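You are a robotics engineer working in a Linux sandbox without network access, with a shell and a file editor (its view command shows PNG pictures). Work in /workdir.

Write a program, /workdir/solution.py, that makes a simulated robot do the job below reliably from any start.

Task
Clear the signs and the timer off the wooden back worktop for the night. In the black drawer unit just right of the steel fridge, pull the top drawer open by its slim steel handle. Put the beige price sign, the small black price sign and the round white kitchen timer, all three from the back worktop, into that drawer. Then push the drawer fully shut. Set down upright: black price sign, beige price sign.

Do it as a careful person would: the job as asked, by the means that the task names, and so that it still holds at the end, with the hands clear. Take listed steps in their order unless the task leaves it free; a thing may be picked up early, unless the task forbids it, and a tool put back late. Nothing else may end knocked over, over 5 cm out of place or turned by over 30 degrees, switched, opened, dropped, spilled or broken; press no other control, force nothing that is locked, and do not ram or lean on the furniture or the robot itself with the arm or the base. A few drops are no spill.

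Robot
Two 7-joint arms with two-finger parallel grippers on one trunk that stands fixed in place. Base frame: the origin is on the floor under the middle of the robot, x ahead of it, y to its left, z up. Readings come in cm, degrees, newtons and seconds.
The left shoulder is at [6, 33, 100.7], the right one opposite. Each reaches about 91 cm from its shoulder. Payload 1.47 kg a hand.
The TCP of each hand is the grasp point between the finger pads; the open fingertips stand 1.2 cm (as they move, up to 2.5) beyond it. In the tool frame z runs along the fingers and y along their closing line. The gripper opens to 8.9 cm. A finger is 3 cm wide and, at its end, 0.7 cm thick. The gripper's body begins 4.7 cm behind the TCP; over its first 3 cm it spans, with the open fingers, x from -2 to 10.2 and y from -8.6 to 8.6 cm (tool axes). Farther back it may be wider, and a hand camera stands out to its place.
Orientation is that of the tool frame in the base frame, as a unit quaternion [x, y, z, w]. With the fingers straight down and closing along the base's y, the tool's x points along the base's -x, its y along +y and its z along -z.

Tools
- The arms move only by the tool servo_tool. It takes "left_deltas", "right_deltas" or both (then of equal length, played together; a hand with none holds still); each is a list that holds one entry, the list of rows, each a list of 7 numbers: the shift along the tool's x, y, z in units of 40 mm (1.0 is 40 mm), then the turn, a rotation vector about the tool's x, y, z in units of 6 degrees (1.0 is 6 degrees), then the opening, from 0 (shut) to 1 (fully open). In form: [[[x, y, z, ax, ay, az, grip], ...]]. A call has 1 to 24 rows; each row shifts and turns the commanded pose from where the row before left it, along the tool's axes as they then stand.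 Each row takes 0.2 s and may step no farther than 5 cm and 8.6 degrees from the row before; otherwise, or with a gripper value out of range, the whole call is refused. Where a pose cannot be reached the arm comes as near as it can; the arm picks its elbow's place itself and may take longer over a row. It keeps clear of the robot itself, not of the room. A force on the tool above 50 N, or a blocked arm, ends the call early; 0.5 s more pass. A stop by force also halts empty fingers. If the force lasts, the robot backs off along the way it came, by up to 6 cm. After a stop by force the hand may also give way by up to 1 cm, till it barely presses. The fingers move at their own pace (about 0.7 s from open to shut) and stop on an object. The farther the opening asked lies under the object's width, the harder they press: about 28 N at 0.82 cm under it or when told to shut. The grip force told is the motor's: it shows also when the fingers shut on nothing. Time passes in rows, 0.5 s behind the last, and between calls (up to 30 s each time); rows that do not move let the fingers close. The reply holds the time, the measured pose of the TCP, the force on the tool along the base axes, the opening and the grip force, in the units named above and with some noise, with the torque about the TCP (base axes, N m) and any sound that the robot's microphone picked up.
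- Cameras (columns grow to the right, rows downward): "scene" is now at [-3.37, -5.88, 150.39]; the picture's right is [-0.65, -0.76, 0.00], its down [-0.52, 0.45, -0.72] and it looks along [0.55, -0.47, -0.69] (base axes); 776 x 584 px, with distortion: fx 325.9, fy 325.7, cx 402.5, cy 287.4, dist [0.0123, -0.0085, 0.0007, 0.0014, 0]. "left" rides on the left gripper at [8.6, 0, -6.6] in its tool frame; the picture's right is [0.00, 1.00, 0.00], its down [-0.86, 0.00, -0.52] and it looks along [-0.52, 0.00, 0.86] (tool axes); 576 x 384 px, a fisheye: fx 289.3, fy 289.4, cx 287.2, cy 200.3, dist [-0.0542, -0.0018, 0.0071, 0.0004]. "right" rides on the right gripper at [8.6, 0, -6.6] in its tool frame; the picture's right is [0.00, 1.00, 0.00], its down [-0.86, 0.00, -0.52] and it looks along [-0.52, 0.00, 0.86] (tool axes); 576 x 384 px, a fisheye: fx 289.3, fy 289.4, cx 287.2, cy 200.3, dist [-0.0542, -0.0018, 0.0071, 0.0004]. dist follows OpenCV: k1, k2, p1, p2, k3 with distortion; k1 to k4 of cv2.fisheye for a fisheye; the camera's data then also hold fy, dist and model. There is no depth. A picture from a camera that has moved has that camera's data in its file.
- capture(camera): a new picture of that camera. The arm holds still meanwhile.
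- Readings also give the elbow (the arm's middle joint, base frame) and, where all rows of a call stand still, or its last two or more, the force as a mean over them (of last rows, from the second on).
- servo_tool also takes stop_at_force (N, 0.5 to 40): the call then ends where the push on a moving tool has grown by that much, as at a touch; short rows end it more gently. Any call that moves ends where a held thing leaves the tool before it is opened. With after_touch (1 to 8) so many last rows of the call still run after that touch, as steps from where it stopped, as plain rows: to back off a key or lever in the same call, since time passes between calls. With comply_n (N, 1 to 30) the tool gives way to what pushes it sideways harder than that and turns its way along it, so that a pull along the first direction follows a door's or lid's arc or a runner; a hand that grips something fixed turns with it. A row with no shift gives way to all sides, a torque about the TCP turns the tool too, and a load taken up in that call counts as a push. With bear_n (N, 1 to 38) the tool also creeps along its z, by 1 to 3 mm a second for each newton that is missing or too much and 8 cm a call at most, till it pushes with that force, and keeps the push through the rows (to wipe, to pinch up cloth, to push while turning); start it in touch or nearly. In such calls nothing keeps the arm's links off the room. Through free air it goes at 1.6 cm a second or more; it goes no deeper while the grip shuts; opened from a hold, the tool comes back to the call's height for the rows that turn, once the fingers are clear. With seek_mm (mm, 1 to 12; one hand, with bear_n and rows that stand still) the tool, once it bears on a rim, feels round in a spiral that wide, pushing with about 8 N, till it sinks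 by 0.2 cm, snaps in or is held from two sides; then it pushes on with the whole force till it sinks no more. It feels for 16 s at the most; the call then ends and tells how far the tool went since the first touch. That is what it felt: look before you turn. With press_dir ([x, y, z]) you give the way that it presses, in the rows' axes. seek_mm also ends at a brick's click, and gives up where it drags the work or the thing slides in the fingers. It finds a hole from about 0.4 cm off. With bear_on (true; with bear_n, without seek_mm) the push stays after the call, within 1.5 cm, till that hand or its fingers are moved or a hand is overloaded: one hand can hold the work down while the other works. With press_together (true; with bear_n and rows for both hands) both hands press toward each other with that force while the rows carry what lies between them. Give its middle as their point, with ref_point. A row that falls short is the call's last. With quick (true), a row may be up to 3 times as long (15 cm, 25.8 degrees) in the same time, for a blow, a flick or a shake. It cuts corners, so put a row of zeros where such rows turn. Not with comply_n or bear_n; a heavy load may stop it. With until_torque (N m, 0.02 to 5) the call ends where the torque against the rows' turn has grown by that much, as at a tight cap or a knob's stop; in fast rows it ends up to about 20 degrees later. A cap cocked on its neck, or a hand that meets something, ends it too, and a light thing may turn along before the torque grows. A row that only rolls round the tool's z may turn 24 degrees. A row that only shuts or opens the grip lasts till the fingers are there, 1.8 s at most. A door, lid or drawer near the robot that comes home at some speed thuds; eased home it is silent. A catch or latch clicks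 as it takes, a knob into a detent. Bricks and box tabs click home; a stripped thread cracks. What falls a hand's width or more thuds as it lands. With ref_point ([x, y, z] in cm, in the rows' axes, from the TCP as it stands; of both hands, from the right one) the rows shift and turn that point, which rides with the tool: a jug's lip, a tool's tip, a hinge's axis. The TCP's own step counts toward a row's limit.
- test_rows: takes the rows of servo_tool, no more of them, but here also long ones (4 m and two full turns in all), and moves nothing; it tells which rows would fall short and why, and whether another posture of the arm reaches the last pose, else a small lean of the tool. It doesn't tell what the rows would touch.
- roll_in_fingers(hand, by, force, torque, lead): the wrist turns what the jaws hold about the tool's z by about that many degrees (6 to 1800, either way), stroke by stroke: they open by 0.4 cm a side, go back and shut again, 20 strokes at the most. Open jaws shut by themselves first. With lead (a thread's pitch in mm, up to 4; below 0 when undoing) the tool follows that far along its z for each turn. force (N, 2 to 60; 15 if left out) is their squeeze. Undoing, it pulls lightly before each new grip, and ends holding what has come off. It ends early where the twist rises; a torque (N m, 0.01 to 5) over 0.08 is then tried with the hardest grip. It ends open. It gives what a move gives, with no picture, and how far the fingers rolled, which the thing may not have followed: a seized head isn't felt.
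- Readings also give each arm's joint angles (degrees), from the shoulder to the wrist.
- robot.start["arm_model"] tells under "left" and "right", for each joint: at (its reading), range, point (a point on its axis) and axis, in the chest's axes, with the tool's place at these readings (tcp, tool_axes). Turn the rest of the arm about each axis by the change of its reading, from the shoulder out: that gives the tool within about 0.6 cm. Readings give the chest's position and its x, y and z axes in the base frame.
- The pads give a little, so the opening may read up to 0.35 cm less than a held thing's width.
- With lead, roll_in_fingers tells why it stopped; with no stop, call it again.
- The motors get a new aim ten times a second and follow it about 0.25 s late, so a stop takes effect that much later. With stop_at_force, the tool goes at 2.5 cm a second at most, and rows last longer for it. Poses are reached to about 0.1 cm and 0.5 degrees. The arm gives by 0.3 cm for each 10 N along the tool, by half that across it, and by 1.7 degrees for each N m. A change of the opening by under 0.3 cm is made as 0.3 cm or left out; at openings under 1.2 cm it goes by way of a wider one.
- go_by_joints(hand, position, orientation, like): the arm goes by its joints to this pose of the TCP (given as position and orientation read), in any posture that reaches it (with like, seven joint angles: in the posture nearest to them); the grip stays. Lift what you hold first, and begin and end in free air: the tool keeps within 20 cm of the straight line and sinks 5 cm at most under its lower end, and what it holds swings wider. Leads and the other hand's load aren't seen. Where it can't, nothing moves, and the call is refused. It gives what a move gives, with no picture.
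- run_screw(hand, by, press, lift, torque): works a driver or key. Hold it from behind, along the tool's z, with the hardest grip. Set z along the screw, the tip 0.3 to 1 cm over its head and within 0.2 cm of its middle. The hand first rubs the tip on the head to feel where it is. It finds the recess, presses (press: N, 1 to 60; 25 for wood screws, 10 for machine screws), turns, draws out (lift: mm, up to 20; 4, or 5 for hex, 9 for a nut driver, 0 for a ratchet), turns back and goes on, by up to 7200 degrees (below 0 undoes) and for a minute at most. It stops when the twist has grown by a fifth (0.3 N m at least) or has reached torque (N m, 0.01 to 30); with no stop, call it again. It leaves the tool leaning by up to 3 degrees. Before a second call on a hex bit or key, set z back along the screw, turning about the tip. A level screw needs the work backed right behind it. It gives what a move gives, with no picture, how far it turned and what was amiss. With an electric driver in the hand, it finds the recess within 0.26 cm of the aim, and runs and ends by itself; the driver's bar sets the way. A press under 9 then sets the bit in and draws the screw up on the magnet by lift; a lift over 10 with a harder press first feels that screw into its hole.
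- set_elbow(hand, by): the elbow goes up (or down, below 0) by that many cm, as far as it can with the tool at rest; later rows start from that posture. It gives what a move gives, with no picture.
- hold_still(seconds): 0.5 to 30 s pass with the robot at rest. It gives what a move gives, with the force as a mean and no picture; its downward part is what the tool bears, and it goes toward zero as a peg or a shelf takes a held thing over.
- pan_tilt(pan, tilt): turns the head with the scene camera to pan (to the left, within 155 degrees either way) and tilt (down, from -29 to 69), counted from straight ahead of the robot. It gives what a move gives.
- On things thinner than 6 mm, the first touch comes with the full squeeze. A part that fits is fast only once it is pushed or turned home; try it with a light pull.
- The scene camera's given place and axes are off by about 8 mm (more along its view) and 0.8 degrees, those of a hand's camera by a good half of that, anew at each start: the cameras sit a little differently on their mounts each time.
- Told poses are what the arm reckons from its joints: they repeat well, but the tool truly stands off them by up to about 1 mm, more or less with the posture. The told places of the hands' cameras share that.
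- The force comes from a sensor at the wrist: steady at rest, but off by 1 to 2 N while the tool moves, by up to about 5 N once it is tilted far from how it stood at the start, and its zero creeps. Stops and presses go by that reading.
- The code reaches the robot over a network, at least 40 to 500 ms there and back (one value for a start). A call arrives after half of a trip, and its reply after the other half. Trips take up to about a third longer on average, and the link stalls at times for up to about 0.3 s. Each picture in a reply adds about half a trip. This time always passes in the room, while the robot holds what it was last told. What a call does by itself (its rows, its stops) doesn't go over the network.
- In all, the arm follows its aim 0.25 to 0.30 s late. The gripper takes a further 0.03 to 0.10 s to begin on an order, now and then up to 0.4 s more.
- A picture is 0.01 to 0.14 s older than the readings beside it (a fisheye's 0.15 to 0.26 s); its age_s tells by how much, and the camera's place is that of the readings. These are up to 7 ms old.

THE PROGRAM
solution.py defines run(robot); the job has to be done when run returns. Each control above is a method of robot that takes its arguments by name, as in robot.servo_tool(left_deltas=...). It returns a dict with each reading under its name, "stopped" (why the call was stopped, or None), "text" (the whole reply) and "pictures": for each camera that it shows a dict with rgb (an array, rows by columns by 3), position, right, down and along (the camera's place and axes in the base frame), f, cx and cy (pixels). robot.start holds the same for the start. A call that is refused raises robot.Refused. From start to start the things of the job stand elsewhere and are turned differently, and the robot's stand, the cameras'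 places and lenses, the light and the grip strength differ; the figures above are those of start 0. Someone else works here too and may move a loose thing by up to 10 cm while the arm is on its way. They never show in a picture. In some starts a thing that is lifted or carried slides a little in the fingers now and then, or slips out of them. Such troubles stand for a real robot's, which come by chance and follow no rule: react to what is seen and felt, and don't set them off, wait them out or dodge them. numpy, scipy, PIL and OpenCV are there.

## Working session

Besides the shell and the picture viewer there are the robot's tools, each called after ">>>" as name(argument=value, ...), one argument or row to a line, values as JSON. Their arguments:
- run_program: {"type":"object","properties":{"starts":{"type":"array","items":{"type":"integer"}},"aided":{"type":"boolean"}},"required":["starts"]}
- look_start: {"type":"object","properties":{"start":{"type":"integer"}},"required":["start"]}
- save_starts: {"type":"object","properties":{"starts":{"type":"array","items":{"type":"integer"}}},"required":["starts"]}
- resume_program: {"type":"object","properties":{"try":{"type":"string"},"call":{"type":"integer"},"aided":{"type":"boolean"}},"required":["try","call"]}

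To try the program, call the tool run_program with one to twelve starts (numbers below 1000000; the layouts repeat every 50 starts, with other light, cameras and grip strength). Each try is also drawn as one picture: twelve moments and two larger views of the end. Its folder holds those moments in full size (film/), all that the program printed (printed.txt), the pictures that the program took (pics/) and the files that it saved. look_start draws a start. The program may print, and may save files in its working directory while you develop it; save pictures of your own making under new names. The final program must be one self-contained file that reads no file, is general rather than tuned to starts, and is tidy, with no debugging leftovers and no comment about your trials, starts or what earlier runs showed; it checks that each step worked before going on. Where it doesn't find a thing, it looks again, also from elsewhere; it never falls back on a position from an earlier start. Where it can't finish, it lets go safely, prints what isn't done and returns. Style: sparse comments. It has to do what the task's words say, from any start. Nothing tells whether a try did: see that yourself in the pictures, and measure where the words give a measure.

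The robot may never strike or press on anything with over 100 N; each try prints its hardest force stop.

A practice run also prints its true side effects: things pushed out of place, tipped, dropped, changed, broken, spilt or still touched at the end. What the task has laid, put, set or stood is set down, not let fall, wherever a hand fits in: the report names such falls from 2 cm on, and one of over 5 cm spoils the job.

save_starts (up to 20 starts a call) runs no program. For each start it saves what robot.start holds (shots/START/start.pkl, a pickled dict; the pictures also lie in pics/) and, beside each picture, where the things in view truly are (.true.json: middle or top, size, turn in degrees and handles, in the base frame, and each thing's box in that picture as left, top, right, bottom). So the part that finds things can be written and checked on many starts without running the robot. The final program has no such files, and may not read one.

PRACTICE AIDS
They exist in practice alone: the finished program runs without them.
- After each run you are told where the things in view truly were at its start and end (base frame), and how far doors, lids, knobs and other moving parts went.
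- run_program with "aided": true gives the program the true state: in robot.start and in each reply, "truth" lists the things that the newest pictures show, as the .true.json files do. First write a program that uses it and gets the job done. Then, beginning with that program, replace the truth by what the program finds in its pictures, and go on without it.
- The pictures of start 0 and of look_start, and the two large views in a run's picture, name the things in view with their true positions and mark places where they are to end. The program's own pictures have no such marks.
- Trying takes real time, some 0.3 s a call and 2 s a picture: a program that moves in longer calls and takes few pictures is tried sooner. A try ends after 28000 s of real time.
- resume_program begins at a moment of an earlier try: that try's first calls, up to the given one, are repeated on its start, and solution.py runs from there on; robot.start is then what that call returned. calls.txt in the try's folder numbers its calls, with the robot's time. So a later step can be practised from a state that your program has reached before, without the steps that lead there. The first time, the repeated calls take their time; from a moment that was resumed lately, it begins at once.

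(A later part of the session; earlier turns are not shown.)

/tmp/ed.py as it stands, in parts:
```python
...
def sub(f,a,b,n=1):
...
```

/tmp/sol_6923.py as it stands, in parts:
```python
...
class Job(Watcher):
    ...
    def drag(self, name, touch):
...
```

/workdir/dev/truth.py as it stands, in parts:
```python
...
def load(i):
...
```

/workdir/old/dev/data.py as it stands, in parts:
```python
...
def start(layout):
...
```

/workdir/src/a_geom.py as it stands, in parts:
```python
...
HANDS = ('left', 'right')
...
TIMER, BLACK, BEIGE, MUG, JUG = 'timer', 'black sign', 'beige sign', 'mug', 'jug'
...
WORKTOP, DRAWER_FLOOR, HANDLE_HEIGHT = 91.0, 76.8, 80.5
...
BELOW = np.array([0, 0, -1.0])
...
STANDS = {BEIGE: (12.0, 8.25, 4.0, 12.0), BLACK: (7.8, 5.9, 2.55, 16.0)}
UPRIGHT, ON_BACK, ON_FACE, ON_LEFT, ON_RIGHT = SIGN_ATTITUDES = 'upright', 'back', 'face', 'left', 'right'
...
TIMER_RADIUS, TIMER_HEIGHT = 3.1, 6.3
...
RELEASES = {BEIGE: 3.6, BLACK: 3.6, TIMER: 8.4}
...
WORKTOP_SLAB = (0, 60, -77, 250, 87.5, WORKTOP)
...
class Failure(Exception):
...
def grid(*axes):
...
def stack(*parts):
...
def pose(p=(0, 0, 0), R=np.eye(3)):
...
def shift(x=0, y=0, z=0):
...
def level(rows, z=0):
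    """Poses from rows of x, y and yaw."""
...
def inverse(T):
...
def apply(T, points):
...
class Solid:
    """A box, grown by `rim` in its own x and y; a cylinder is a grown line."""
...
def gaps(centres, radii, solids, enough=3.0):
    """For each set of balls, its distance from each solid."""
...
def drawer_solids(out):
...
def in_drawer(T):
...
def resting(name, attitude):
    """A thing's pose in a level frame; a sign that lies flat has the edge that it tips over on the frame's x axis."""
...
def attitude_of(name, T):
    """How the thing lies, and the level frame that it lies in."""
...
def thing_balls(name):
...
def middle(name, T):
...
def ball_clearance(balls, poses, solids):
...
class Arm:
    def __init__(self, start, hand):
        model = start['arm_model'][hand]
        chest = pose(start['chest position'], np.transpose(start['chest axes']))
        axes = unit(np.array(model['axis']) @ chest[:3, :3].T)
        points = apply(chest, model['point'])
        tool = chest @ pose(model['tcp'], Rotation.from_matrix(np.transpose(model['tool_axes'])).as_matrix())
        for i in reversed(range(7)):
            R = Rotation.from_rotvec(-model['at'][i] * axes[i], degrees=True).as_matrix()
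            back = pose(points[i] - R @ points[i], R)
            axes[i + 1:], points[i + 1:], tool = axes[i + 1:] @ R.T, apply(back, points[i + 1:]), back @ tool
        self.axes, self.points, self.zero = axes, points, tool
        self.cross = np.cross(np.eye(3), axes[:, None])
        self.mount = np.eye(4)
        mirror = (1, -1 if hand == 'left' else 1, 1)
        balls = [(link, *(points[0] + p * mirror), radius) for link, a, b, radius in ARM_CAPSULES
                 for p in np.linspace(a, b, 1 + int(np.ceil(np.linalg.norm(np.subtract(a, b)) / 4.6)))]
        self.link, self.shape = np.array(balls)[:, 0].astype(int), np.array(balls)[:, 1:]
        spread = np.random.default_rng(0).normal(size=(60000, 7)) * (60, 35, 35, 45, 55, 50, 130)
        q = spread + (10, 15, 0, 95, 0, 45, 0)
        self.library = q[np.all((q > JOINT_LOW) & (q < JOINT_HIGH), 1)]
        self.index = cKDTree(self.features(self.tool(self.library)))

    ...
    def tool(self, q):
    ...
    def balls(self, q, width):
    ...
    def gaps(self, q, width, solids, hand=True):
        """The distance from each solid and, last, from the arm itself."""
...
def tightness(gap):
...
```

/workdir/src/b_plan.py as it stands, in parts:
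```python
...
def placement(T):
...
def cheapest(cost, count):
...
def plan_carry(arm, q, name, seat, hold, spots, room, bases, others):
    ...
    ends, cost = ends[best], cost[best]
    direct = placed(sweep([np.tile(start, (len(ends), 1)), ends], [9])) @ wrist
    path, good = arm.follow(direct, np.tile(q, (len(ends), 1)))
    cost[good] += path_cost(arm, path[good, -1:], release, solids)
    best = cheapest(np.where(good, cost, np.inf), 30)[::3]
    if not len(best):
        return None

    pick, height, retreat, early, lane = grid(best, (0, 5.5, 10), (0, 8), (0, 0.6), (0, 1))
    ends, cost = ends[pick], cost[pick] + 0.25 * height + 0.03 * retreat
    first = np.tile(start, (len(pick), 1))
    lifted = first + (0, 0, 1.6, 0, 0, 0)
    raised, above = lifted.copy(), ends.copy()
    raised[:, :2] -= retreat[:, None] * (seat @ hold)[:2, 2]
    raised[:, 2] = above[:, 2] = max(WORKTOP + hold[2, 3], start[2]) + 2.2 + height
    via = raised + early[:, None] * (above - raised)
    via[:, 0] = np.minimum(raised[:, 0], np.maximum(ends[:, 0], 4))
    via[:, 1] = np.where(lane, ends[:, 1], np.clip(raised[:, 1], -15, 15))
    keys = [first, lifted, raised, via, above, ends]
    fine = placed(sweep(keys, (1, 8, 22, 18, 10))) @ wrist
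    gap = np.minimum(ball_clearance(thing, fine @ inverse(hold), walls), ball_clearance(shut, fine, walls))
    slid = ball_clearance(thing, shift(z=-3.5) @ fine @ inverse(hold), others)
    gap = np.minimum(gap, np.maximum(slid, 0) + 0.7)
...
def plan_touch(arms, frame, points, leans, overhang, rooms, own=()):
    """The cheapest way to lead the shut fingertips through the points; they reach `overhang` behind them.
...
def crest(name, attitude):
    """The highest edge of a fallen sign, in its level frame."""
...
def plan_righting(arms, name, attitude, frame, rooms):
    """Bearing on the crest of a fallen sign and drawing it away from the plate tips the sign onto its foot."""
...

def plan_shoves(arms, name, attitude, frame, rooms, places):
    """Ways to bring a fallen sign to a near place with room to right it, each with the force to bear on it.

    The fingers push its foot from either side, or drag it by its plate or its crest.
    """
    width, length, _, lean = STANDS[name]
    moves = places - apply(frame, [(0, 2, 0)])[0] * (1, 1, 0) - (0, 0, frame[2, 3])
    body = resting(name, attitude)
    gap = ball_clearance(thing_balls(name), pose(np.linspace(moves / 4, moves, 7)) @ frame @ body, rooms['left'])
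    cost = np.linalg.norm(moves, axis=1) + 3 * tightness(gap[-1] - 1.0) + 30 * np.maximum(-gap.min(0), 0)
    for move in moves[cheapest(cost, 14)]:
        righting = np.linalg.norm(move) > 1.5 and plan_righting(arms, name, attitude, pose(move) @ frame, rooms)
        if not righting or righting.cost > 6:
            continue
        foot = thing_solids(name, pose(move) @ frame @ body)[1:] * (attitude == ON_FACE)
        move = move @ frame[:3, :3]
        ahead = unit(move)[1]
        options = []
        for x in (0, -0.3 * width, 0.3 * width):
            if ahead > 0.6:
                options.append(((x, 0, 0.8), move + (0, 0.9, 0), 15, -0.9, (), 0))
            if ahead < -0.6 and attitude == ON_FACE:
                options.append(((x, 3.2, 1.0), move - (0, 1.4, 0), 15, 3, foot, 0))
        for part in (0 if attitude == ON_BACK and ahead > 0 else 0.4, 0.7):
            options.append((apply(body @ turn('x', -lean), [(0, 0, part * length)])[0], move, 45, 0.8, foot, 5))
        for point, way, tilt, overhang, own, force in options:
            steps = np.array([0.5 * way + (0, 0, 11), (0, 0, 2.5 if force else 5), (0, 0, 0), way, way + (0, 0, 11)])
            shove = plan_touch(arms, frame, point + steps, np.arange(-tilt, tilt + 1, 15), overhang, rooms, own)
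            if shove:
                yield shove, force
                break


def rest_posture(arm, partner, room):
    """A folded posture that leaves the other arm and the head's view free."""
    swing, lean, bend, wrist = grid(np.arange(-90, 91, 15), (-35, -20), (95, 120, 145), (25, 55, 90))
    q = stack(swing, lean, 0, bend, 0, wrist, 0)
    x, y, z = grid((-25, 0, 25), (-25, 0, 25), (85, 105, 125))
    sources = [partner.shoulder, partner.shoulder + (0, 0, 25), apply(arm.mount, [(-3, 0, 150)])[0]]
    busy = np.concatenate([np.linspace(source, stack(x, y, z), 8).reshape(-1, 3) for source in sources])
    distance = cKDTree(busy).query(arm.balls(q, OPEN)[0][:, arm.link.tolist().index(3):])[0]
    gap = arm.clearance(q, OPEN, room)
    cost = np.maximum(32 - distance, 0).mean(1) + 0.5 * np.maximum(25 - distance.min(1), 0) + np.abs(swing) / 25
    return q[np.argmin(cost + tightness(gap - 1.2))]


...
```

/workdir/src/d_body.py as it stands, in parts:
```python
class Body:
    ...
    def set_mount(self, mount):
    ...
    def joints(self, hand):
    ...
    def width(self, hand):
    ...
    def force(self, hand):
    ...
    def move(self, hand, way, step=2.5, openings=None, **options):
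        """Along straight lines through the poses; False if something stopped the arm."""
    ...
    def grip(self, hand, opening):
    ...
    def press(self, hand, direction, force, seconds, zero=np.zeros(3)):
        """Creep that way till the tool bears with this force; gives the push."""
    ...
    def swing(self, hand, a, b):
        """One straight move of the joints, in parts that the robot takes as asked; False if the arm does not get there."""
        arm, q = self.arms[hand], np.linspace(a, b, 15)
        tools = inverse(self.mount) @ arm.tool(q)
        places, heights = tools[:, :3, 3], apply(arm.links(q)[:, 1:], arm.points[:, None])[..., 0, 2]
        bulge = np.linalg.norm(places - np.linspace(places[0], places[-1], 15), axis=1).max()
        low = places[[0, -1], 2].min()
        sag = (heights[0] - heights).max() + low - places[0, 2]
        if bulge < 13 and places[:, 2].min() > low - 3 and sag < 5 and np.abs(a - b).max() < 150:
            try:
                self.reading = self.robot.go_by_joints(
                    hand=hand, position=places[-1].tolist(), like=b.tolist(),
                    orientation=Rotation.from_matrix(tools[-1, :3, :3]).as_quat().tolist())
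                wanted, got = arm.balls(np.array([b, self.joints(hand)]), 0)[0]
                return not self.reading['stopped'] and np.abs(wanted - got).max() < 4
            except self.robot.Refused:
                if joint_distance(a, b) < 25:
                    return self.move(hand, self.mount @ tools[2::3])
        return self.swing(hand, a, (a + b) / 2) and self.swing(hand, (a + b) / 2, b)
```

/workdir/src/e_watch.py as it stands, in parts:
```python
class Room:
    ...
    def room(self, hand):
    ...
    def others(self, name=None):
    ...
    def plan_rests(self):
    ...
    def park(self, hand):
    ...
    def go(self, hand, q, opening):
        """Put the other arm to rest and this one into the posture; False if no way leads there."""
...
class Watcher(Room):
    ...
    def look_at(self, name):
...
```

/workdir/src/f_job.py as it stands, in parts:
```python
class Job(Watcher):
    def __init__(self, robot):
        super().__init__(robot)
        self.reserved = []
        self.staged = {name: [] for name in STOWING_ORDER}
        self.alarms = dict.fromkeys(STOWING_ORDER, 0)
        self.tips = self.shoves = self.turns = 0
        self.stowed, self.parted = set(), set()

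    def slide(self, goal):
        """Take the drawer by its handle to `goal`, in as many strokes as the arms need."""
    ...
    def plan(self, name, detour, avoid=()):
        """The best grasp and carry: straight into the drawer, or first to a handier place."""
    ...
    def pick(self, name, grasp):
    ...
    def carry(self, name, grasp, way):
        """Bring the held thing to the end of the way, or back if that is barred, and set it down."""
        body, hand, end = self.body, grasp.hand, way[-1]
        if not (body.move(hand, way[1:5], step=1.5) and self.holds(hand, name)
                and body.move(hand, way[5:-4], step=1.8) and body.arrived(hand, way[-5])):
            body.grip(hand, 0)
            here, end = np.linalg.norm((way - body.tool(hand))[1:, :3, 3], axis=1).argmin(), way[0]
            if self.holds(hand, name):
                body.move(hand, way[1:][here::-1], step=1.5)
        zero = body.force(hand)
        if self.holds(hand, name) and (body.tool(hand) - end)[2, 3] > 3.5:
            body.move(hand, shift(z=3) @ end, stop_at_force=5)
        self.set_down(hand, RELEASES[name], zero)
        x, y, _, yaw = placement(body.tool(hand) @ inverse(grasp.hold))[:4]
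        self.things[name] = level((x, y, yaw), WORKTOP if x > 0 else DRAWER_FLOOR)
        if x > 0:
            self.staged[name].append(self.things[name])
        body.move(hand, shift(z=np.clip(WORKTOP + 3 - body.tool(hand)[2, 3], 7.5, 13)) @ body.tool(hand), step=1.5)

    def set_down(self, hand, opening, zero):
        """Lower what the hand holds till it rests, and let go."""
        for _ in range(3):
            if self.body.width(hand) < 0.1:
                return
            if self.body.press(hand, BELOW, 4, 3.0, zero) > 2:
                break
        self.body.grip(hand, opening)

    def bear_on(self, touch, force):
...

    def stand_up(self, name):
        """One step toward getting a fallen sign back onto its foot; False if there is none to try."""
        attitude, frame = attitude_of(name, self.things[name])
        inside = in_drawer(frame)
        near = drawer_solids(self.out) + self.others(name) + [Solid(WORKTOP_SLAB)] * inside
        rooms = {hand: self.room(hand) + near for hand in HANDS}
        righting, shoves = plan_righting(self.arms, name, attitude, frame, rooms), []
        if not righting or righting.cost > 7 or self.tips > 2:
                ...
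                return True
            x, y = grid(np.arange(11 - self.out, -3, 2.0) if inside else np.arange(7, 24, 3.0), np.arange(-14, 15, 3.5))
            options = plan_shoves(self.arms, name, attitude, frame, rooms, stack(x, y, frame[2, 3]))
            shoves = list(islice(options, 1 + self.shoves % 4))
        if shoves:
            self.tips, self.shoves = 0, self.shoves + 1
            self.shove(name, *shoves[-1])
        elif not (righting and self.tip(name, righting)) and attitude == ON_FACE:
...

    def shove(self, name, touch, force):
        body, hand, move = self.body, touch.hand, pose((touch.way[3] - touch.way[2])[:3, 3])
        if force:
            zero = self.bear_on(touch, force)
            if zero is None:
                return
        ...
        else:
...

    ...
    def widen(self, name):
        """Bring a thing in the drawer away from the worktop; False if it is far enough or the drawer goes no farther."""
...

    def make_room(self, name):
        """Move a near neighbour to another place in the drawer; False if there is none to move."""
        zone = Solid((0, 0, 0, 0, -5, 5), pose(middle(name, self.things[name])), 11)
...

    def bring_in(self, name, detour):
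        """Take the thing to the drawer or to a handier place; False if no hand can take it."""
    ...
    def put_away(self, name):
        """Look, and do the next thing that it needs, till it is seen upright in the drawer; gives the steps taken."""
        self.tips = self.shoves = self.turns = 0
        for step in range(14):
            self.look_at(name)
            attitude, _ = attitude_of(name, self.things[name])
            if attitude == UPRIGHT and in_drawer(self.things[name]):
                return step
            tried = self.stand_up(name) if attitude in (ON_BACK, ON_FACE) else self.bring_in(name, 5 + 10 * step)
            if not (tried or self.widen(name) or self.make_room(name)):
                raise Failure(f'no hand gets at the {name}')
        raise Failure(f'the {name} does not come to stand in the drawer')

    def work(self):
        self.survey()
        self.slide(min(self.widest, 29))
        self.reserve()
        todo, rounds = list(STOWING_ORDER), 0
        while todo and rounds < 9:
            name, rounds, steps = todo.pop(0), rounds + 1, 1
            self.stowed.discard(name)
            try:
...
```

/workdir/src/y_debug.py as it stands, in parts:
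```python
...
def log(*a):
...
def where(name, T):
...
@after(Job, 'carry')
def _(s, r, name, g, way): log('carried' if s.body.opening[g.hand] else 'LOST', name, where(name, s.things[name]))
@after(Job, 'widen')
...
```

View /workdir/runs/033_start121/film.png

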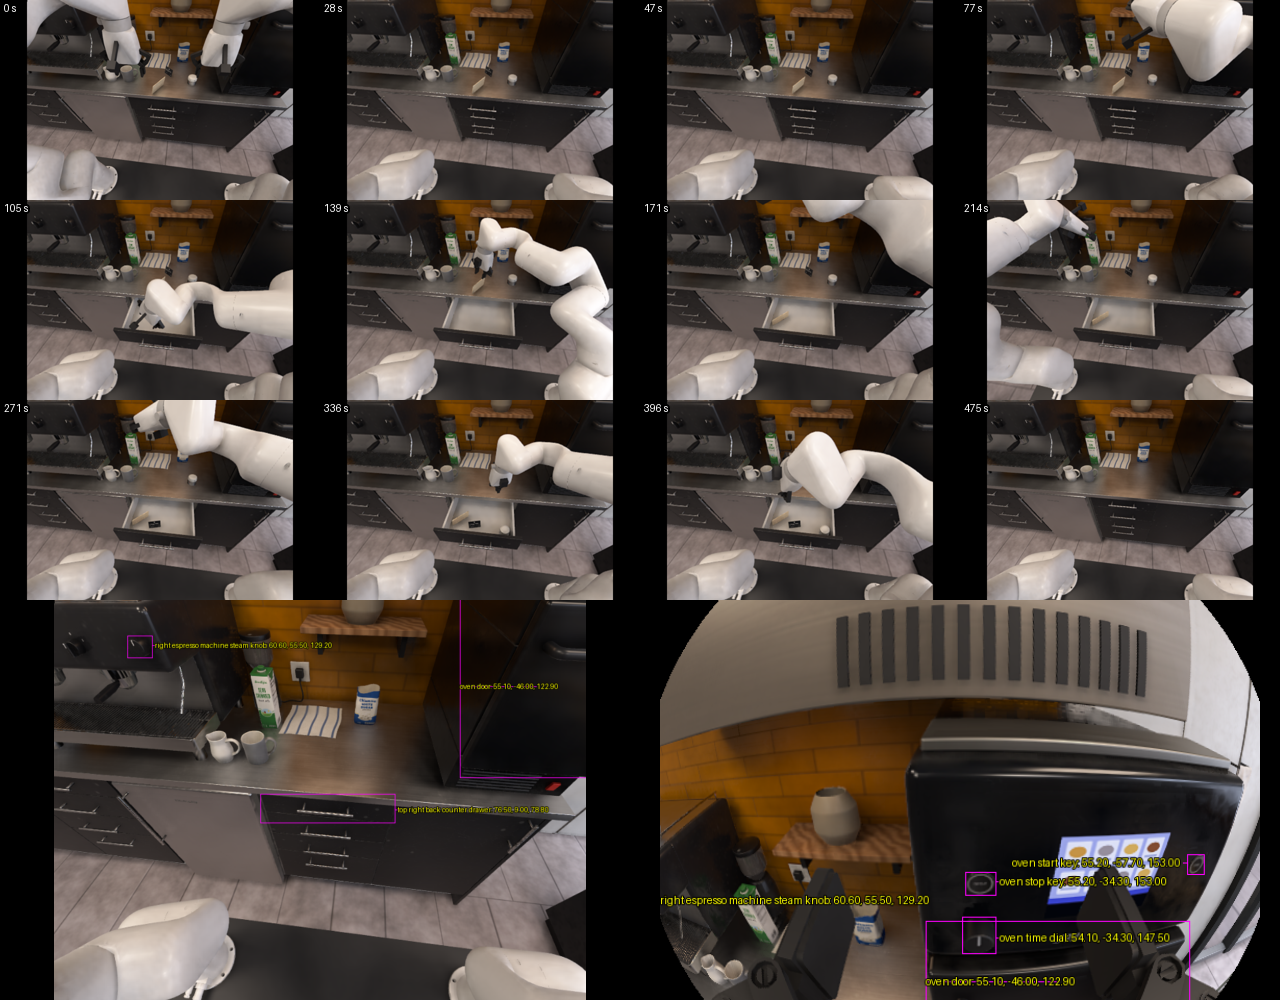

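```bash
cd /workdir; cat > src/x_resume.py <<'E'

RES = ('033_start121', 23, TIMER, (-5.1, -10.1, 18), 1.6)
def _run(robot):
    L = pickle.load(open('/workdir/runs/%s/log.pkl' % RES[0], 'rb')); e = L[RES[1]]; name = RES[2]
    first = pickle.load(open('/workdir/shots/%d/start.pkl' % (int(RES[0].split('start')[1]) % 50), 'rb'))
    class R2(Proxy): pass
    r = R2(robot); r.start = dict(robot.start, **{k: first[k] for k in ('arm_model', 'chest position', 'chest axes') if k not in robot.start})
    job = Job(r); body = job.body; body.set_mount(e['mount']); job.plan_rests(); job.things = dict(e['things']); job.out = e['out']; job.unsure = False
    for h in HANDS: body.opening[h] = 0 if body.width(h) < 0.5 else body.width(h)
    job.things[name] = level(RES[3], DRAWER_FLOOR)
    job.look_at(name)
    grasp, carry = job.plan(name, np.inf); hand = grasp.hand
    if job.pick(name, grasp):
        body.move(hand, shift(z=RES[4]) @ body.tool(hand), step=1.0)
        job.set_down(hand, RELEASES[name], body.force(hand))
        body.move(hand, shift(z=12) @ body.tool(hand), step=1.5)
    job.slide(0)
    for hand in HANDS: job.park(hand)
E
dev/build.sh a_geom.py b_plan.py c_vision.py d_body.py e_watch.py f_job.py y_debug.py x_resume.py
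```

```text
1783 /workdir/solution.py
```

>>> resume_program(
  try="033_start121",
  call=136,
  aided=true,
)

```text
start 121: the program crashed; ended at 359 s after 11 calls; force stops 0; side effects: timer was dropped, not set down; kitchen timer was let fall 13 cm into its place; picture: runs/034_start121/film.png
truly, at the start (base frame, cm): top right back counter drawer middle [73.5, 9.0, 78.8], slid to 3.0 (shut 0.0, open 47.5); kitchen timer middle [67.6, -10.2, 92.7], turned -125.0 degrees; price sign middle [75.9, 6.8, 93.9], turned -134.0 degrees; beige price sign middle [57.5, 11.3, 95.0], turned 149.0 degrees; oven door middle [55.1, -46.0, 122.9], turned to 0.0 degrees (shut 0.0, open 88.0); dial middle [67.6, -10.2, 95.8], turned to 0.0 degrees (shut 0.0, open 355.0)
truly, at the end (base frame, cm): top right back counter drawer middle [47.9, 9.0, 78.8], slid to 28.64 (shut 0.0, open 47.5); kitchen timer middle [35.0, -6.8, 78.5], turned 150.0 degrees; top right back counter drawer inside top [54.5, 9.0, 76.8], turned -90.0 degrees; price sign middle [38.1, 12.4, 79.6], turned -75.0 degrees; beige price sign middle [39.8, 21.1, 80.8], turned 135.0 degrees; dial middle [35.0, -6.8, 81.5], turned to 0.3 degrees (shut 0.0, open 355.0); oven stop key middle [55.2, -34.3, 153.0], slid to -0.0 (shut 0.0, open 0.2); oven time dial middle [54.1, -34.3, 147.5], turned to 0.0 degrees (shut 0.0, open 180.0); oven start key middle [55.2, -57.7, 153.0], slid to -0.0 (shut 0.0, open 0.2); oven door middle [55.1, -46.0, 122.9], turned to 0.0 degrees (shut 0.0, open 88.0)
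truly, parts that move: top right back counter drawer slides from 0 (shut) to 475 (open) mm: 30 at the start, 30 to 286.4 on the way, 286.4 at the end; oven door turns from 0 (shut) to 88 (open) degrees: 0 at the start, 0 to 0 on the way, 0 at the end; dial turns from 0 (shut) to 355 (open) degrees: 0 at the start, 0 to 0.3 on the way, 0.3 at the end; right espresso machine steam knob turns from 0 (shut) to 90 (open) degrees: 0 at the start, 0 to 0 on the way, 0 at the end; right espresso machine brew knob turns from 0 (shut) to 60 (open) degrees: 0 at the start, 0 to 0 on the way, 0 at the end; oven power switch turns from -9 (shut) to 9 (open) degrees: 9 at the start, 9 to 9 on the way, 9 at the end; second right back counter drawer slides from 0 (shut) to 475 (open) mm: 0 at the start, 0 to 0 on the way, 0 at the end; third right back counter drawer slides from 0 (shut) to 475 (open) mm: 0 at the start, 0 to 0 on the way, 0 at the end
Traceback (most recent call last):
  File "solution.py", line 1762, in run
    try: _run(Proxy(robot))
         ~~~~^^^^^^^^^^^^^^
  File "solution.py", line 1777, in _run
    grasp, carry = job.plan(name, np.inf); hand = grasp.hand
    ^^^^^^^^^^^^
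TypeError: cannot unpack non-iterable NoneType object
```

```bash
cd /workdir; cat runs/034*/notes.txt | cut -c1-200 | sed 's/ \+/ /g'
```

```text
mount [ 0. 0. -0.]
mount [-51.9 -9.7 0. ]
 sight timer [0] [-16.8 -16.7 76.8 -0. ] [93, 62]
 sight timer [0, 1] [-16.8 -16.6 76.8 -0. ] [264, 62]
NO PLAN timer inf
cpu 3.74
```

```bash
cd /workdir; python3 - <<'E'
s=open('src/x_resume.py').read()
s=s.replace('''    grasp, carry = job.plan''','''    T = job.things[name]; frame = level((T[0, 3], T[1, 3], -45), DRAWER_FLOOR); way = np.array([0, 7., 0])
    rooms = {h: job.room(h) + drawer_solids(job.out) + job.others(name) + [Solid(WORKTOP_SLAB)] for h in HANDS}
    steps = np.array([0.5 * way + (0, 0, 11), (0, 0, 2.5), (0, 0, 0), way, way + (0, 0, 11)])
    touch = plan_touch(job.arms, frame, np.array([0, -1.2, 6.2]) + steps, np.arange(-45, 46, 15), 0.8, rooms)
    job.shove(name, touch, 4)
    job.look_at(name)
    grasp, carry = job.plan''')
open('src/x_resume.py','w').write(s)
E
dev/build.sh a_geom.py b_plan.py c_vision.py d_body.py e_watch.py f_job.py y_debug.py x_resume.py
```

```text
1789 /workdir/solution.py
```

>>> resume_program(
  try="033_start121",
  call=136,
  aided=true,
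)

```text
start 121: the program ran to its end; ended at 494 s after 69 calls; force stops 0; side effects: none; picture: runs/035_start121/film.png
truly, at the start (base frame, cm): top right back counter drawer middle [73.5, 9.0, 78.8], slid to 3.0 (shut 0.0, open 47.5); kitchen timer middle [67.6, -10.2, 92.7], turned -125.0 degrees; price sign middle [75.9, 6.8, 93.9], turned -134.0 degrees; beige price sign middle [57.5, 11.3, 95.0], turned 149.0 degrees; oven door middle [55.1, -46.0, 122.9], turned to 0.0 degrees (shut 0.0, open 88.0); dial middle [67.6, -10.2, 95.8], turned to 0.0 degrees (shut 0.0, open 355.0)
truly, at the end (base frame, cm): top right back counter drawer middle [76.5, 9.0, 78.8], slid to 0.0 (shut 0.0, open 47.5); kitchen timer middle [68.5, -1.8, 78.5], turned 150.0 degrees; price sign middle [66.8, 12.4, 79.6], turned -75.0 degrees; beige price sign middle [68.4, 21.1, 80.8], turned 135.0 degrees; oven stop key middle [55.2, -34.3, 153.0], slid to -0.0 (shut 0.0, open 0.2); oven time dial middle [54.1, -34.3, 147.5], turned to 0.0 degrees (shut 0.0, open 180.0); oven start key middle [55.2, -57.7, 153.0], slid to -0.0 (shut 0.0, open 0.2); right espresso machine steam knob middle [60.6, 55.5, 129.2], turned to 0.0 degrees (shut 0.0, open 90.0); oven door middle [55.1, -46.0, 122.9], turned to 0.0 degrees (shut 0.0, open 88.0)
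truly, parts that move: top right back counter drawer slides from 0 (shut) to 475 (open) mm: 30 at the start, -0 to 286.5 on the way, 0 at the end; oven door turns from 0 (shut) to 88 (open) degrees: 0 at the start, 0 to 0 on the way, 0 at the end; dial turns from 0 (shut) to 355 (open) degrees: 0 at the start, 0 to 0.4 on the way, 0.4 at the end; right espresso machine steam knob turns from 0 (shut) to 90 (open) degrees: 0 at the start, 0 to 0 on the way, 0 at the end; second right back counter drawer slides from 0 (shut) to 475 (open) mm: 0 at the start, 0 to 0 on the way, 0 at the end; third right back counter drawer slides from 0 (shut) to 475 (open) mm: 0 at the start, 0 to 0 on the way, 0 at the end; oven stop key slides from 0 (shut) to 2 (open) mm: -0 at the start, -0 to -0 on the way, -0 at the end; oven time dial turns from 0 (shut) to 180 (open) degrees: 0 at the start, 0 to 0 on the way, 0 at the end
```

```bash
cd /workdir; cat runs/035*/notes.txt | cut -c1-200 | sed 's/ \+/ /g'
```

```text
mount [ 0. 0. -0.]
mount [-51.9 -9.7 0. ]
 sight timer [0] [-16.8 -16.7 76.8 -0. ] [100, 55]
 sight timer [0, 1] [-16.9 -16.6 76.8 -0. ] [266, 46]
 press 3.70 [-17.7 -16.5 85.6] 0.00
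SHOVE 4 [4.9 4.9] timer right 0.86 [-11.9 -11.7 76.8 -0. ] 
 sight timer [2] [-12. -11.6 76.8 -0. ] [137, 57]
 sight timer [2, 3] [-12.1 -11.7 76.8 -0. ] [325, 49]
plan timer left 1.32 8.90 pitch 90.00 [0. 0.] 0.83 [-11.1 -10. 76.8 -0. ] cpu 1
picked timer 6.19 t 419.10
 press 4.00 [-12. -11.7 80.7] 6.19
stroke right 5.05 1.13
drawer 5.10 pic 5 t 457.60
 press 14.89 [-0.2 -0. 80.6] 1.13
stroke right -0.05 1.13
drawer 0.00 pic 6 t 486.60
cpu 11.27
```

```bash
cd /workdir; cp -r src old/src_033; cd /tmp; python3 - <<'E'
from ed import sub
sub('d_body.py','''                wanted, got = arm.balls(np.array([b, self.joints(hand)]), 0)[0]
''','''                wanted, got = arm.balls(np.array([b, self.joints(hand)]), 0)[0][:, arm.elbow:]
''')
sub('a_geom.py','''        spread = np.random''','''        self.elbow = self.link.searchsorted(3)
        spread = np.random''')
sub('b_plan.py','[:, arm.link.tolist().index(3):]','[:, arm.elbow:]')
sub('b_plan.py','grid(best, (0, 5.5, 10), (0, 8), (0, 0.6), (0, 1))','grid(best, (0, 5.5, 10, 16), (0, 8), (0, 0.6), (0, 1))')
sub('b_plan.py','max(WORKTOP + hold[2, 3], start[2]) + 2.2 + height','np.maximum(ends[:, 2], start[2]) + 2.2 + height')
sub('b_plan.py','''def plan_shoves(arms, name, attitude, frame, rooms, places):
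    """Ways to bring a fallen sign to a near place with room to right it, each with the force to bear on it.

    The fingers push its foot from either side, or drag it by its plate or its crest.
    """
    width, length, _, lean = STANDS[name]
    moves = places - apply(frame, [(0, 2, 0)])[0] * (1, 1, 0) - (0, 0, frame[2, 3])
    body = resting(name, attitude)
    gap = ball_clearance(thing_balls(name), pose(np.linspace(moves / 4, moves, 7)) @ frame @ body, rooms['left'])
    cost = np.linalg.norm(moves, axis=1) + 3 * tightness(gap[-1] - 1.0) + 30 * np.maximum(-gap.min(0), 0)
    for move in moves[cheapest(cost, 14)]:
        righting = np.linalg.norm(move) > 1.5 and plan_righting(arms, name, attitude, pose(move) @ frame, rooms)
''','''def near_moves(name, T, origin, places, solids, extra=0):
    """Level moves from the origin to the places, short ones with a free way first."""
    moves = (places - origin) * (1, 1, 0)
    length = np.linalg.norm(moves, axis=1)
    gap = ball_clearance(thing_balls(name), pose(np.linspace(moves / 4, moves, 7)) @ T, solids)
    cost = length + 3 * tightness(gap[-1] - 1.0) + 30 * np.maximum(-gap.min(0), 0) + extra
    return moves[cheapest(np.where(length > 1.5, cost, np.inf), 14)]


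def stroke_points(point, way, hover):
    return point + np.array([0.5 * way + (0, 0, 11), (0, 0, hover), (0, 0, 0), way, way + (0, 0, 11)])


def plan_drag(arms, T, rooms, places):
    """A way to draw the timer by its top to a near place with room for the open hand."""
    centre = middle(TIMER, T)
    crowding = 3 - gaps(places[:, None] + (0, 0, 3), np.array([7.0]), rooms['left']).min(1)
    for move in near_moves(TIMER, T, centre, places, rooms['left'], 4 * crowding):
        frame = level((*centre[:2], np.degrees(np.arctan2(-move[0], move[1]))), centre[2])
        points = stroke_points((0, -1.2, TIMER_RADIUS), move @ frame[:3, :3], 2.5)
        touch = plan_touch(arms, frame, points, np.arange(-45, 46, 15), 0.8, rooms)
        if touch:
            return touch
    return None


def plan_shoves(arms, name, attitude, frame, rooms, places):
    """Ways to bring a fallen sign to a near place with room to right it, each with the force to bear on it.

    The fingers push its foot from either side, or drag it by its plate or its crest.
    """
    width, length, _, lean = STANDS[name]
    body = resting(name, attitude)
    for move in near_moves(name, frame @ body, apply(frame, [(0, 2, 0)])[0], places, rooms['left']):
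        righting = plan_righting(arms, name, attitude, pose(move) @ frame, rooms)
''')
sub('b_plan.py','''            steps = np.array([0.5 * way + (0, 0, 11), (0, 0, 2.5 if force else 5), (0, 0, 0), way, way + (0, 0, 11)])
            shove = plan_touch(arms, frame, point + steps, np.arange(-tilt, tilt + 1, 15), overhang, rooms, own)
''','''            points = stroke_points(point, way, 2.5 if force else 5)
            shove = plan_touch(arms, frame, points, np.arange(-tilt, tilt + 1, 15), overhang, rooms, own)
''')
sub('f_job.py','''        self.stowed, self.parted = set(), set()
''','''        self.stowed, self.settled, self.parted = set(), set(), set()
''')
sub('f_job.py','''        self.set_down(hand, RELEASES[name], zero)
        x, y, _, yaw = placement(body.tool(hand) @ inverse(grasp.hold))[:4]
        self.things[name] = level((x, y, yaw), WORKTOP if x > 0 else DRAWER_FLOOR)
        if x > 0:
            self.staged[name].append(self.things[name])
''','''        kept = self.set_down(hand, RELEASES[name], zero)
        x, y, _, yaw = placement(body.tool(hand) @ inverse(grasp.hold))[:4]
        self.things[name] = level((x, y, yaw), WORKTOP if x > 0 else DRAWER_FLOOR)
        self.settled.discard(name)
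        if x > 0:
            self.staged[name].append(self.things[name])
        elif kept:
            self.settled.add(name)
''')
sub('f_job.py','''        """Lower what the hand holds till it rests, and let go."""
        for _ in range(3):
            if self.body.width(hand) < 0.1:
                return
            if self.body.press(hand, BELOW, 4, 3.0, zero) > 2:
                break
        self.body.grip(hand, opening)
''','''        """Lower what the hand holds till it rests, and let go; False if the hand is empty."""
        body = self.body
        for _ in range(5):
            if body.width(hand) < 0.1 or body.press(hand, BELOW, 4, 3.0, zero) > 2:
                break
        kept = body.width(hand) > 0.1
        if kept:
            body.grip(hand, opening)
        return kept
''')
sub('f_job.py','''    def stand_up(self, name):
        """One step toward getting a fallen sign back onto its foot; False if there is none to try."""
        attitude, frame = attitude_of(name, self.things[name])
        inside = in_drawer(frame)
        near = drawer_solids(self.out) + self.others(name) + [Solid(WORKTOP_SLAB)] * inside
        rooms = {hand: self.room(hand) + near for hand in HANDS}
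''','''    def surroundings(self, name):
        """What each hand has to keep clear of while it slides the thing, and places to slide it to."""
        inside = in_drawer(self.things[name])
        near = drawer_solids(self.out) + self.others(name) + [Solid(WORKTOP_SLAB)] * inside
        x, y = grid(np.arange(11 - self.out, -3, 2.0) if inside else np.arange(7, 24, 3.0), np.arange(-14, 15, 3.5))
        return {hand: self.room(hand) + near for hand in HANDS}, stack(x, y, DRAWER_FLOOR if inside else WORKTOP)

    def stand_up(self, name):
        """One step toward getting a fallen sign back onto its foot; False if there is none to try."""
        attitude, frame = attitude_of(name, self.things[name])
        rooms, places = self.surroundings(name)
''')
sub('f_job.py','''            x, y = grid(np.arange(11 - self.out, -3, 2.0) if inside else np.arange(7, 24, 3.0), np.arange(-14, 15, 3.5))
            options = plan_shoves(self.arms, name, attitude, frame, rooms, stack(x, y, frame[2, 3]))
            shoves = list(islice(options, 1 + self.shoves % 4))
        if shoves:
            self.tips, self.shoves = 0, self.shoves + 1
''','''            shoves = list(islice(plan_shoves(self.arms, name, attitude, frame, rooms, places), 1 + self.shoves % 4))
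        if shoves:
''')
sub('f_job.py','''[:3, 3])
        if force:
''','''[:3, 3])
        self.tips, self.shoves = 0, self.shoves + 1
        if force:
''')
sub('f_job.py','''    def make_room(self, name):
''','''    def drag(self, name):
        """Draw the timer out of a corner; False if that is no use."""
        touch = name == TIMER and self.shoves < 3 and plan_drag(self.arms, self.things[name], *self.surroundings(name))
        if touch:
            self.shove(name, touch, 4)
        return bool(touch)

    def make_room(self, name):
''')
sub('f_job.py','''        """Look, and do the next thing that it needs, till it is seen upright in the drawer; gives the steps taken."""
        self.tips = self.shoves = self.turns = 0
        for step in range(14):
            self.look_at(name)
            attitude, _ = attitude_of(name, self.things[name])
            if attitude == UPRIGHT and in_drawer(self.things[name]):
                return step
            tried = self.stand_up(name) if attitude in (ON_BACK, ON_FACE) else self.bring_in(name, 5 + 10 * step)
            if not (tried or self.widen(name) or self.make_room(name)):
                raise Failure(f'no hand gets at the {name}')
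''','''        """Look, and do the next thing that it needs, till it is seen upright in the drawer; gives the steps taken.

        What has come there by a fall is taken up and set down anew.
        """
        self.tips = self.shoves = self.turns = 0
        for step in range(18):
            self.look_at(name)
            attitude, _ = attitude_of(name, self.things[name])
            stands = attitude == UPRIGHT and in_drawer(self.things[name])
            if stands and (name in self.settled or step > 12):
                return step
            if attitude in (ON_BACK, ON_FACE):
                tried = self.stand_up(name)
            else:
                tried = self.bring_in(name, np.inf if stands else 5 + 10 * step)
            if not (tried or self.widen(name) or self.drag(name) or self.make_room(name)):
                if stands:
                    return step
                raise Failure(f'no hand gets at the {name}')
''')
sub('y_debug.py',"log('carried' if s.body.opening[g.hand] else 'LOST'","log('carried' if s.body.opening[g.hand] else 'LOST'")
s=open('/workdir/src/x_resume.py').read()
s=s[:s.index('    job.look_at(name)')]+'''    job.stowed = {BEIGE, BLACK} - {name}; job.settled = set(job.stowed)
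    job.put_away(name)
    job.slide(0)
'''
open('/workdir/src/x_resume.py','w').write(s)
E
cd /workdir; dev/build.sh a_geom.py b_plan.py c_vision.py d_body.py e_watch.py f_job.py y_debug.py x_resume.py
```

```text
1826 /workdir/solution.py
```

>>> resume_program(
  try="033_start121",
  call=136,
  aided=true,
)

```text
start 121: the program ran to its end; ended at 518 s after 78 calls; force stops 0; side effects: none; picture: runs/036_start121/film.png
truly, at the start (base frame, cm): top right back counter drawer middle [73.5, 9.0, 78.8], slid to 3.0 (shut 0.0, open 47.5); kitchen timer middle [67.6, -10.2, 92.7], turned -125.0 degrees; price sign middle [75.9, 6.8, 93.9], turned -134.0 degrees; beige price sign middle [57.5, 11.3, 95.0], turned 149.0 degrees; oven door middle [55.1, -46.0, 122.9], turned to 0.0 degrees (shut 0.0, open 88.0); dial middle [67.6, -10.2, 95.8], turned to 0.0 degrees (shut 0.0, open 355.0)
truly, at the end (base frame, cm): top right back counter drawer middle [76.5, 9.0, 78.8], slid to -0.0 (shut 0.0, open 47.5); kitchen timer middle [69.5, -0.2, 78.5], turned 136.0 degrees; price sign middle [66.8, 12.4, 79.6], turned -75.0 degrees; beige price sign middle [68.4, 21.1, 80.8], turned 135.0 degrees; mug middle [67.0, 33.9, 95.7], turned -70.0 degrees; dial middle [69.5, -0.2, 81.5], turned to 0.4 degrees (shut 0.0, open 355.0); right espresso machine steam knob middle [60.6, 55.5, 129.2], turned to 0.0 degrees (shut 0.0, open 90.0); milk jug middle [65.0, 45.9, 96.0], turned -90.0 degrees
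truly, parts that move: top right back counter drawer slides from 0 (shut) to 475 (open) mm: 30 at the start, -0 to 286.5 on the way, -0 at the end; oven door turns from 0 (shut) to 88 (open) degrees: 0 at the start, 0 to 0 on the way, 0 at the end; dial turns from 0 (shut) to 355 (open) degrees: 0 at the start, 0 to 0.4 on the way, 0.4 at the end; right espresso machine steam knob turns from 0 (shut) to 90 (open) degrees: 0 at the start, 0 to 0 on the way, 0 at the end; second right back counter drawer slides from 0 (shut) to 475 (open) mm: 0 at the start, 0 to 0 on the way, 0 at the end; third right back counter drawer slides from 0 (shut) to 475 (open) mm: 0 at the start, 0 to 0 on the way, 0 at the end
```

```bash
cd /workdir; cat runs/036*/notes.txt | cut -c1-200 | sed 's/ \+/ /g'
```

```text
mount [ 0. 0. -0.]
mount [-51.9 -9.7 0. ]
 sight timer [0] [-16.8 -16.7 76.8 -0. ] [131, 59]
 sight timer [0, 1] [-16.8 -16.6 76.8 -0. ] [298, 55]
NO PLAN timer inf
 press 5.70 [-17.7 -16.6 85.6] 0.00
SHOVE 4 [5.2 6.1] timer right 0.96 [-11.6 -10.5 76.8 -0. ] 
 sight timer [2] [-11.7 -10.5 76.8 -0. ] [149, 76]
 sight timer [2, 3] [-11.8 -10.5 76.8 -0. ] [299, 47]
plan timer left 1.33 8.90 pitch 90.00 [0. 0.] 1.12 [-11.1 -10. 76.8 -15. ] cpu 1
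picked timer 6.12 t 421.00
 press 3.70 [-11.1 -10. 81.3] 6.12
carried timer [-11.1 -10. 76.8 -14.8] 
 sight timer [5] [-11.2 -9.9 76.8 -0. ] [170, 54]
 sight timer [5, 6] [-11.1 -10. 76.8 -0. ] [330, 34]
stroke right 9.83 1.13
drawer 9.40 pic 7 t 486.80
 press 14.50 [ 0.2 0. 80.5] 1.13
stroke right -0.48 1.13
drawer 0.00 pic 8 t 517.60
cpu 14.34
```

```bash
cd /tmp; python3 - <<'E'
from ed import sub
sub('b_plan.py','''    raised[:, 2] = above[:, 2] = np.maximum(ends[:, 2], start[2]) + 2.2 + height
''','''    grazing = max((DRAWER_FLOOR if in_drawer(seat) else WORKTOP) + hold[2, 3], start[2])
    raised[:, 2] = above[:, 2] = np.maximum(ends[:, 2], grazing) + 2.2 + height
''')
E
cd /workdir; dev/build.sh a_geom.py b_plan.py c_vision.py d_body.py e_watch.py f_job.py y_debug.py; cat dev/all.sh; dev/all.sh 2>&1 | tail -40 | cut -c1-160
```

```text
1814 /workdir/solution.py
export OMP_NUM_THREADS=1 OPENBLAS_NUM_THREADS=1; (python3 dev/offline.py $(seq 0 14) > /tmp/o1.txt 2>&1 &  python3 dev/offline.py $(seq 15 29) > /tmp/o2.txt 2>&1; wait); cat /tmp/o1.txt /tmp/o2.txt | grep -v "^  plan" | cut -c1-190 | paste -sd' ' | sed 's/start/\nstart/g; s/  */ /g'
Still running in the background as job /tmp/bash_jobs.1000/5bf88e3fc159 (pid 10923).
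```

```bash
cat /tmp/bash_jobs.1000/5bf88e3fc159/rc; ps aux | grep offline | head -4; tail -3 /tmp/o1.txt /tmp/o2.txt | cut -c1-160; grep -c done /tmp/o1.txt /tmp/o2.txt; cat /workdir/dev/offline.py
```

```text
agent    11366  0.0  0.0   4320  2640 ?        S    13:03   0:00 grep offline
/tmp/o1.txt:13
/tmp/o2.txt:14
from fake import *
M,g=module('a_geom.py','b_plan.py','c_vision.py','d_body.py','e_watch.py','f_job.py','y_debug.py')
NAMES={'beige price sign':M.BEIGE,'price sign':M.BLACK,'kitchen timer':M.TIMER,'mug':M.MUG,'milk jug':M.JUG}
OFF={M.BEIGE:(0,-1.85),M.BLACK:(0,-1.15),M.TIMER:(0,0),M.MUG:(-1.9,0),M.JUG:(-1.9,0)}
def true_pose(name,t,mount):
    c=M.apply(mount,[t['centre']])[0]; return M.pose((c[0],c[1],91))@M.turn('z',t['yaw']+M.placement(mount)[3])@M.shift(*OFF[name])
class Pic(g['Picture']):
    def __init__(s,cam): s.mount=np.eye(4); s.camera=cam
    def without(s,*a): return s
faces=[]
class Off(g['Job']):
    def picture(s,camera,data=None): return Pic(s.body.tool(camera)@M.HAND_CAMERA)
    def find_counter(s):
        s.body.set_mount(s.body.robot.mount); s.true={k:true_pose(k,s.body.robot.th[n],s.body.mount) for n,k in NAMES.items() if n in s.body.robot.th}; s.true.update(s.extra)
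    def measure_drawer(s,p=()):
        if p: s.out=3.
        else: s.look_along((-s.out,0,80.5),0,55,30); s.out*=s.out>1.5
    def sight(s,name,pictures,att,*a):
        T=s.things.get(name,s.true.get(name))
        if a and name in M.STANDS: faces.append(abs(M.unit(pictures[-1].camera[:3,3]-M.middle(name,T))@(T@M.turn('x',-14))[:3,1]))
        if T is None: print('  no truth',name); T=M.shift(50,30,91)
        return [(999,T)]
    def strays(s,*a): return set()
    def undisturbed(s,name,hand): s.body.robot.expect=M.GRIP_WIDTHS[name]; return True
    def slide(s,goal): s.body.robot.expect=1.17; super().slide(goal)
    def set_down(s,hand,opening,zero): s.body.move(hand,M.shift(z=-(3 if s.body.tool(hand)[2,3]<90 else 2.2))@s.body.tool(hand)); s.body.grip(hand,opening)
g['fit_counter']=lambda *a:(np.eye(4),1); g['KEEP']=False
if __name__=='__main__':
  for i in map(int,sys.argv[1:]):
    r=Fake(M,i); j=Off(r); j.extra={}; t=time.time(); print('start',i); g['TEXT'].clear(); faces.clear()
    try: j.work()
    except M.Failure as e: print('  FAILURE',e)
    for l in g['TEXT']:
        if l[:2].isupper() or l.startswith('plan'): print(' ',l[:170],end='\n'*(len(l)>170))
    print('  done',round(time.time()-t),'s; sim',round(r.t),'calls',r.calls,'short',getattr(r,'short',0),'face',np.sort(faces)[:3].round(2).tolist(),flush=True)cat: /tmp/bash_jobs.1000/5bf88e3fc159/rc: No such file or directory
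tail: option used in invalid context -- 3
```

```bash
kill -- -$(cat /tmp/bash_jobs.1000/5bf88e3fc159/pid); cd /workdir; cat /tmp/o1.txt /tmp/o2.txt | grep -c FAIL; sed -i 's/s.body.grip(hand,opening)$/s.body.grip(hand,opening); return True/' dev/offline.py; timeout 560 dev/all.sh 2>&1 | tail -40 | cut -c1-160
```

```text
0

start 0 no truth mug no truth jug done 18 s; sim 276 calls 147 short 0 face [0.43, 0.49, 0.49] 
start 1 done 42 s; sim 400 calls 213 short 0 face [0.22, 0.22, 0.22] 
start 2 no truth mug no truth jug done 28 s; sim 329 calls 171 short 0 face [0.47, 0.55, 0.55] 
start 3 done 17 s; sim 301 calls 161 short 0 face [0.48, 0.49, 0.52] 
start 4 done 51 s; sim 322 calls 171 short 0 face [0.46, 0.51, 0.51] 
start 5 no truth mug no truth jug done 41 s; sim 311 calls 164 short 0 face [0.33, 0.33, 0.36] 
start 6 no truth mug no truth jug done 35 s; sim 275 calls 145 short 0 face [0.42, 0.42, 0.5] 
start 7 no truth mug no truth jug done 37 s; sim 274 calls 147 short 0 face [0.51, 0.51, 0.59] 
start 8 no truth jug done 25 s; sim 298 calls 160 short 0 face [0.3, 0.33, 0.33] 
start 9 no truth mug no truth jug done 31 s; sim 276 calls 150 short 0 face [0.49, 0.49, 0.51] 
start 10 no truth mug no truth jug done 37 s; sim 297 calls 159 short 0 face [0.48, 0.54, 0.59] 
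start 11 no truth mug no truth jug done 24 s; sim 293 calls 157 short 0 face [0.45, 0.45, 0.47] 
start 12 no truth mug no truth jug done 31 s; sim 302 calls 164 short 0 face [0.51, 0.54, 0.55] 
start 13 no truth mug no truth jug done 30 s; sim 284 calls 150 short 0 face [0.51, 0.51, 0.52] 
start 14 no truth mug no truth jug done 31 s; sim 303 calls 162 short 0 face [0.33, 0.33, 0.45] 
start 15 done 21 s; sim 263 calls 143 short 0 face [0.31, 0.42, 0.51] 
start 16 no truth mug no truth jug done 25 s; sim 264 calls 143 short 0 face [0.34, 0.34, 0.49] 
start 17 done 25 s; sim 421 calls 222 short 0 face [0.42, 0.42, 0.51] 
start 18 done 29 s; sim 267 calls 144 short 0 face [0.41, 0.48, 0.51] 
start 19 no truth mug no truth jug done 17 s; sim 304 calls 162 short 0 face [0.48, 0.48, 0.49] 
start 20 no truth mug no truth jug done 20 s; sim 293 calls 157 short 0 face [0.31, 0.45, 0.48] 
start 21 no truth jug done 18 s; sim 288 calls 154 short 0 face [0.35, 0.49, 0.5] 
start 22 no truth mug no truth jug done 34 s; sim 274 calls 147 short 0 face [0.34, 0.42, 0.51] 
start 23 no truth mug done 32 s; sim 357 calls 188 short 0 face [0.48, 0.48, 0.48] 
start 24 no truth mug no truth jug done 31 s; sim 315 calls 169 short 0 face [0.48, 0.48, 0.51] 
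start 25 no truth mug no truth jug done 18 s; sim 294 calls 158 short 0 face [0.49, 0.49, 0.49] 
start 26 done 48 s; sim 293 calls 154 short 0 face [0.31, 0.38, 0.48] 
start 27 done 32 s; sim 311 calls 166 short 0 face [0.49, 0.49, 0.51] 
start 28 no truth jug done 37 s; sim 292 calls 154 short 0 face [0.33, 0.34, 0.34] 
start 29 no truth jug done 24 s; sim 295 calls 158 short 0 face [0.48, 0.48, 0.49]
```

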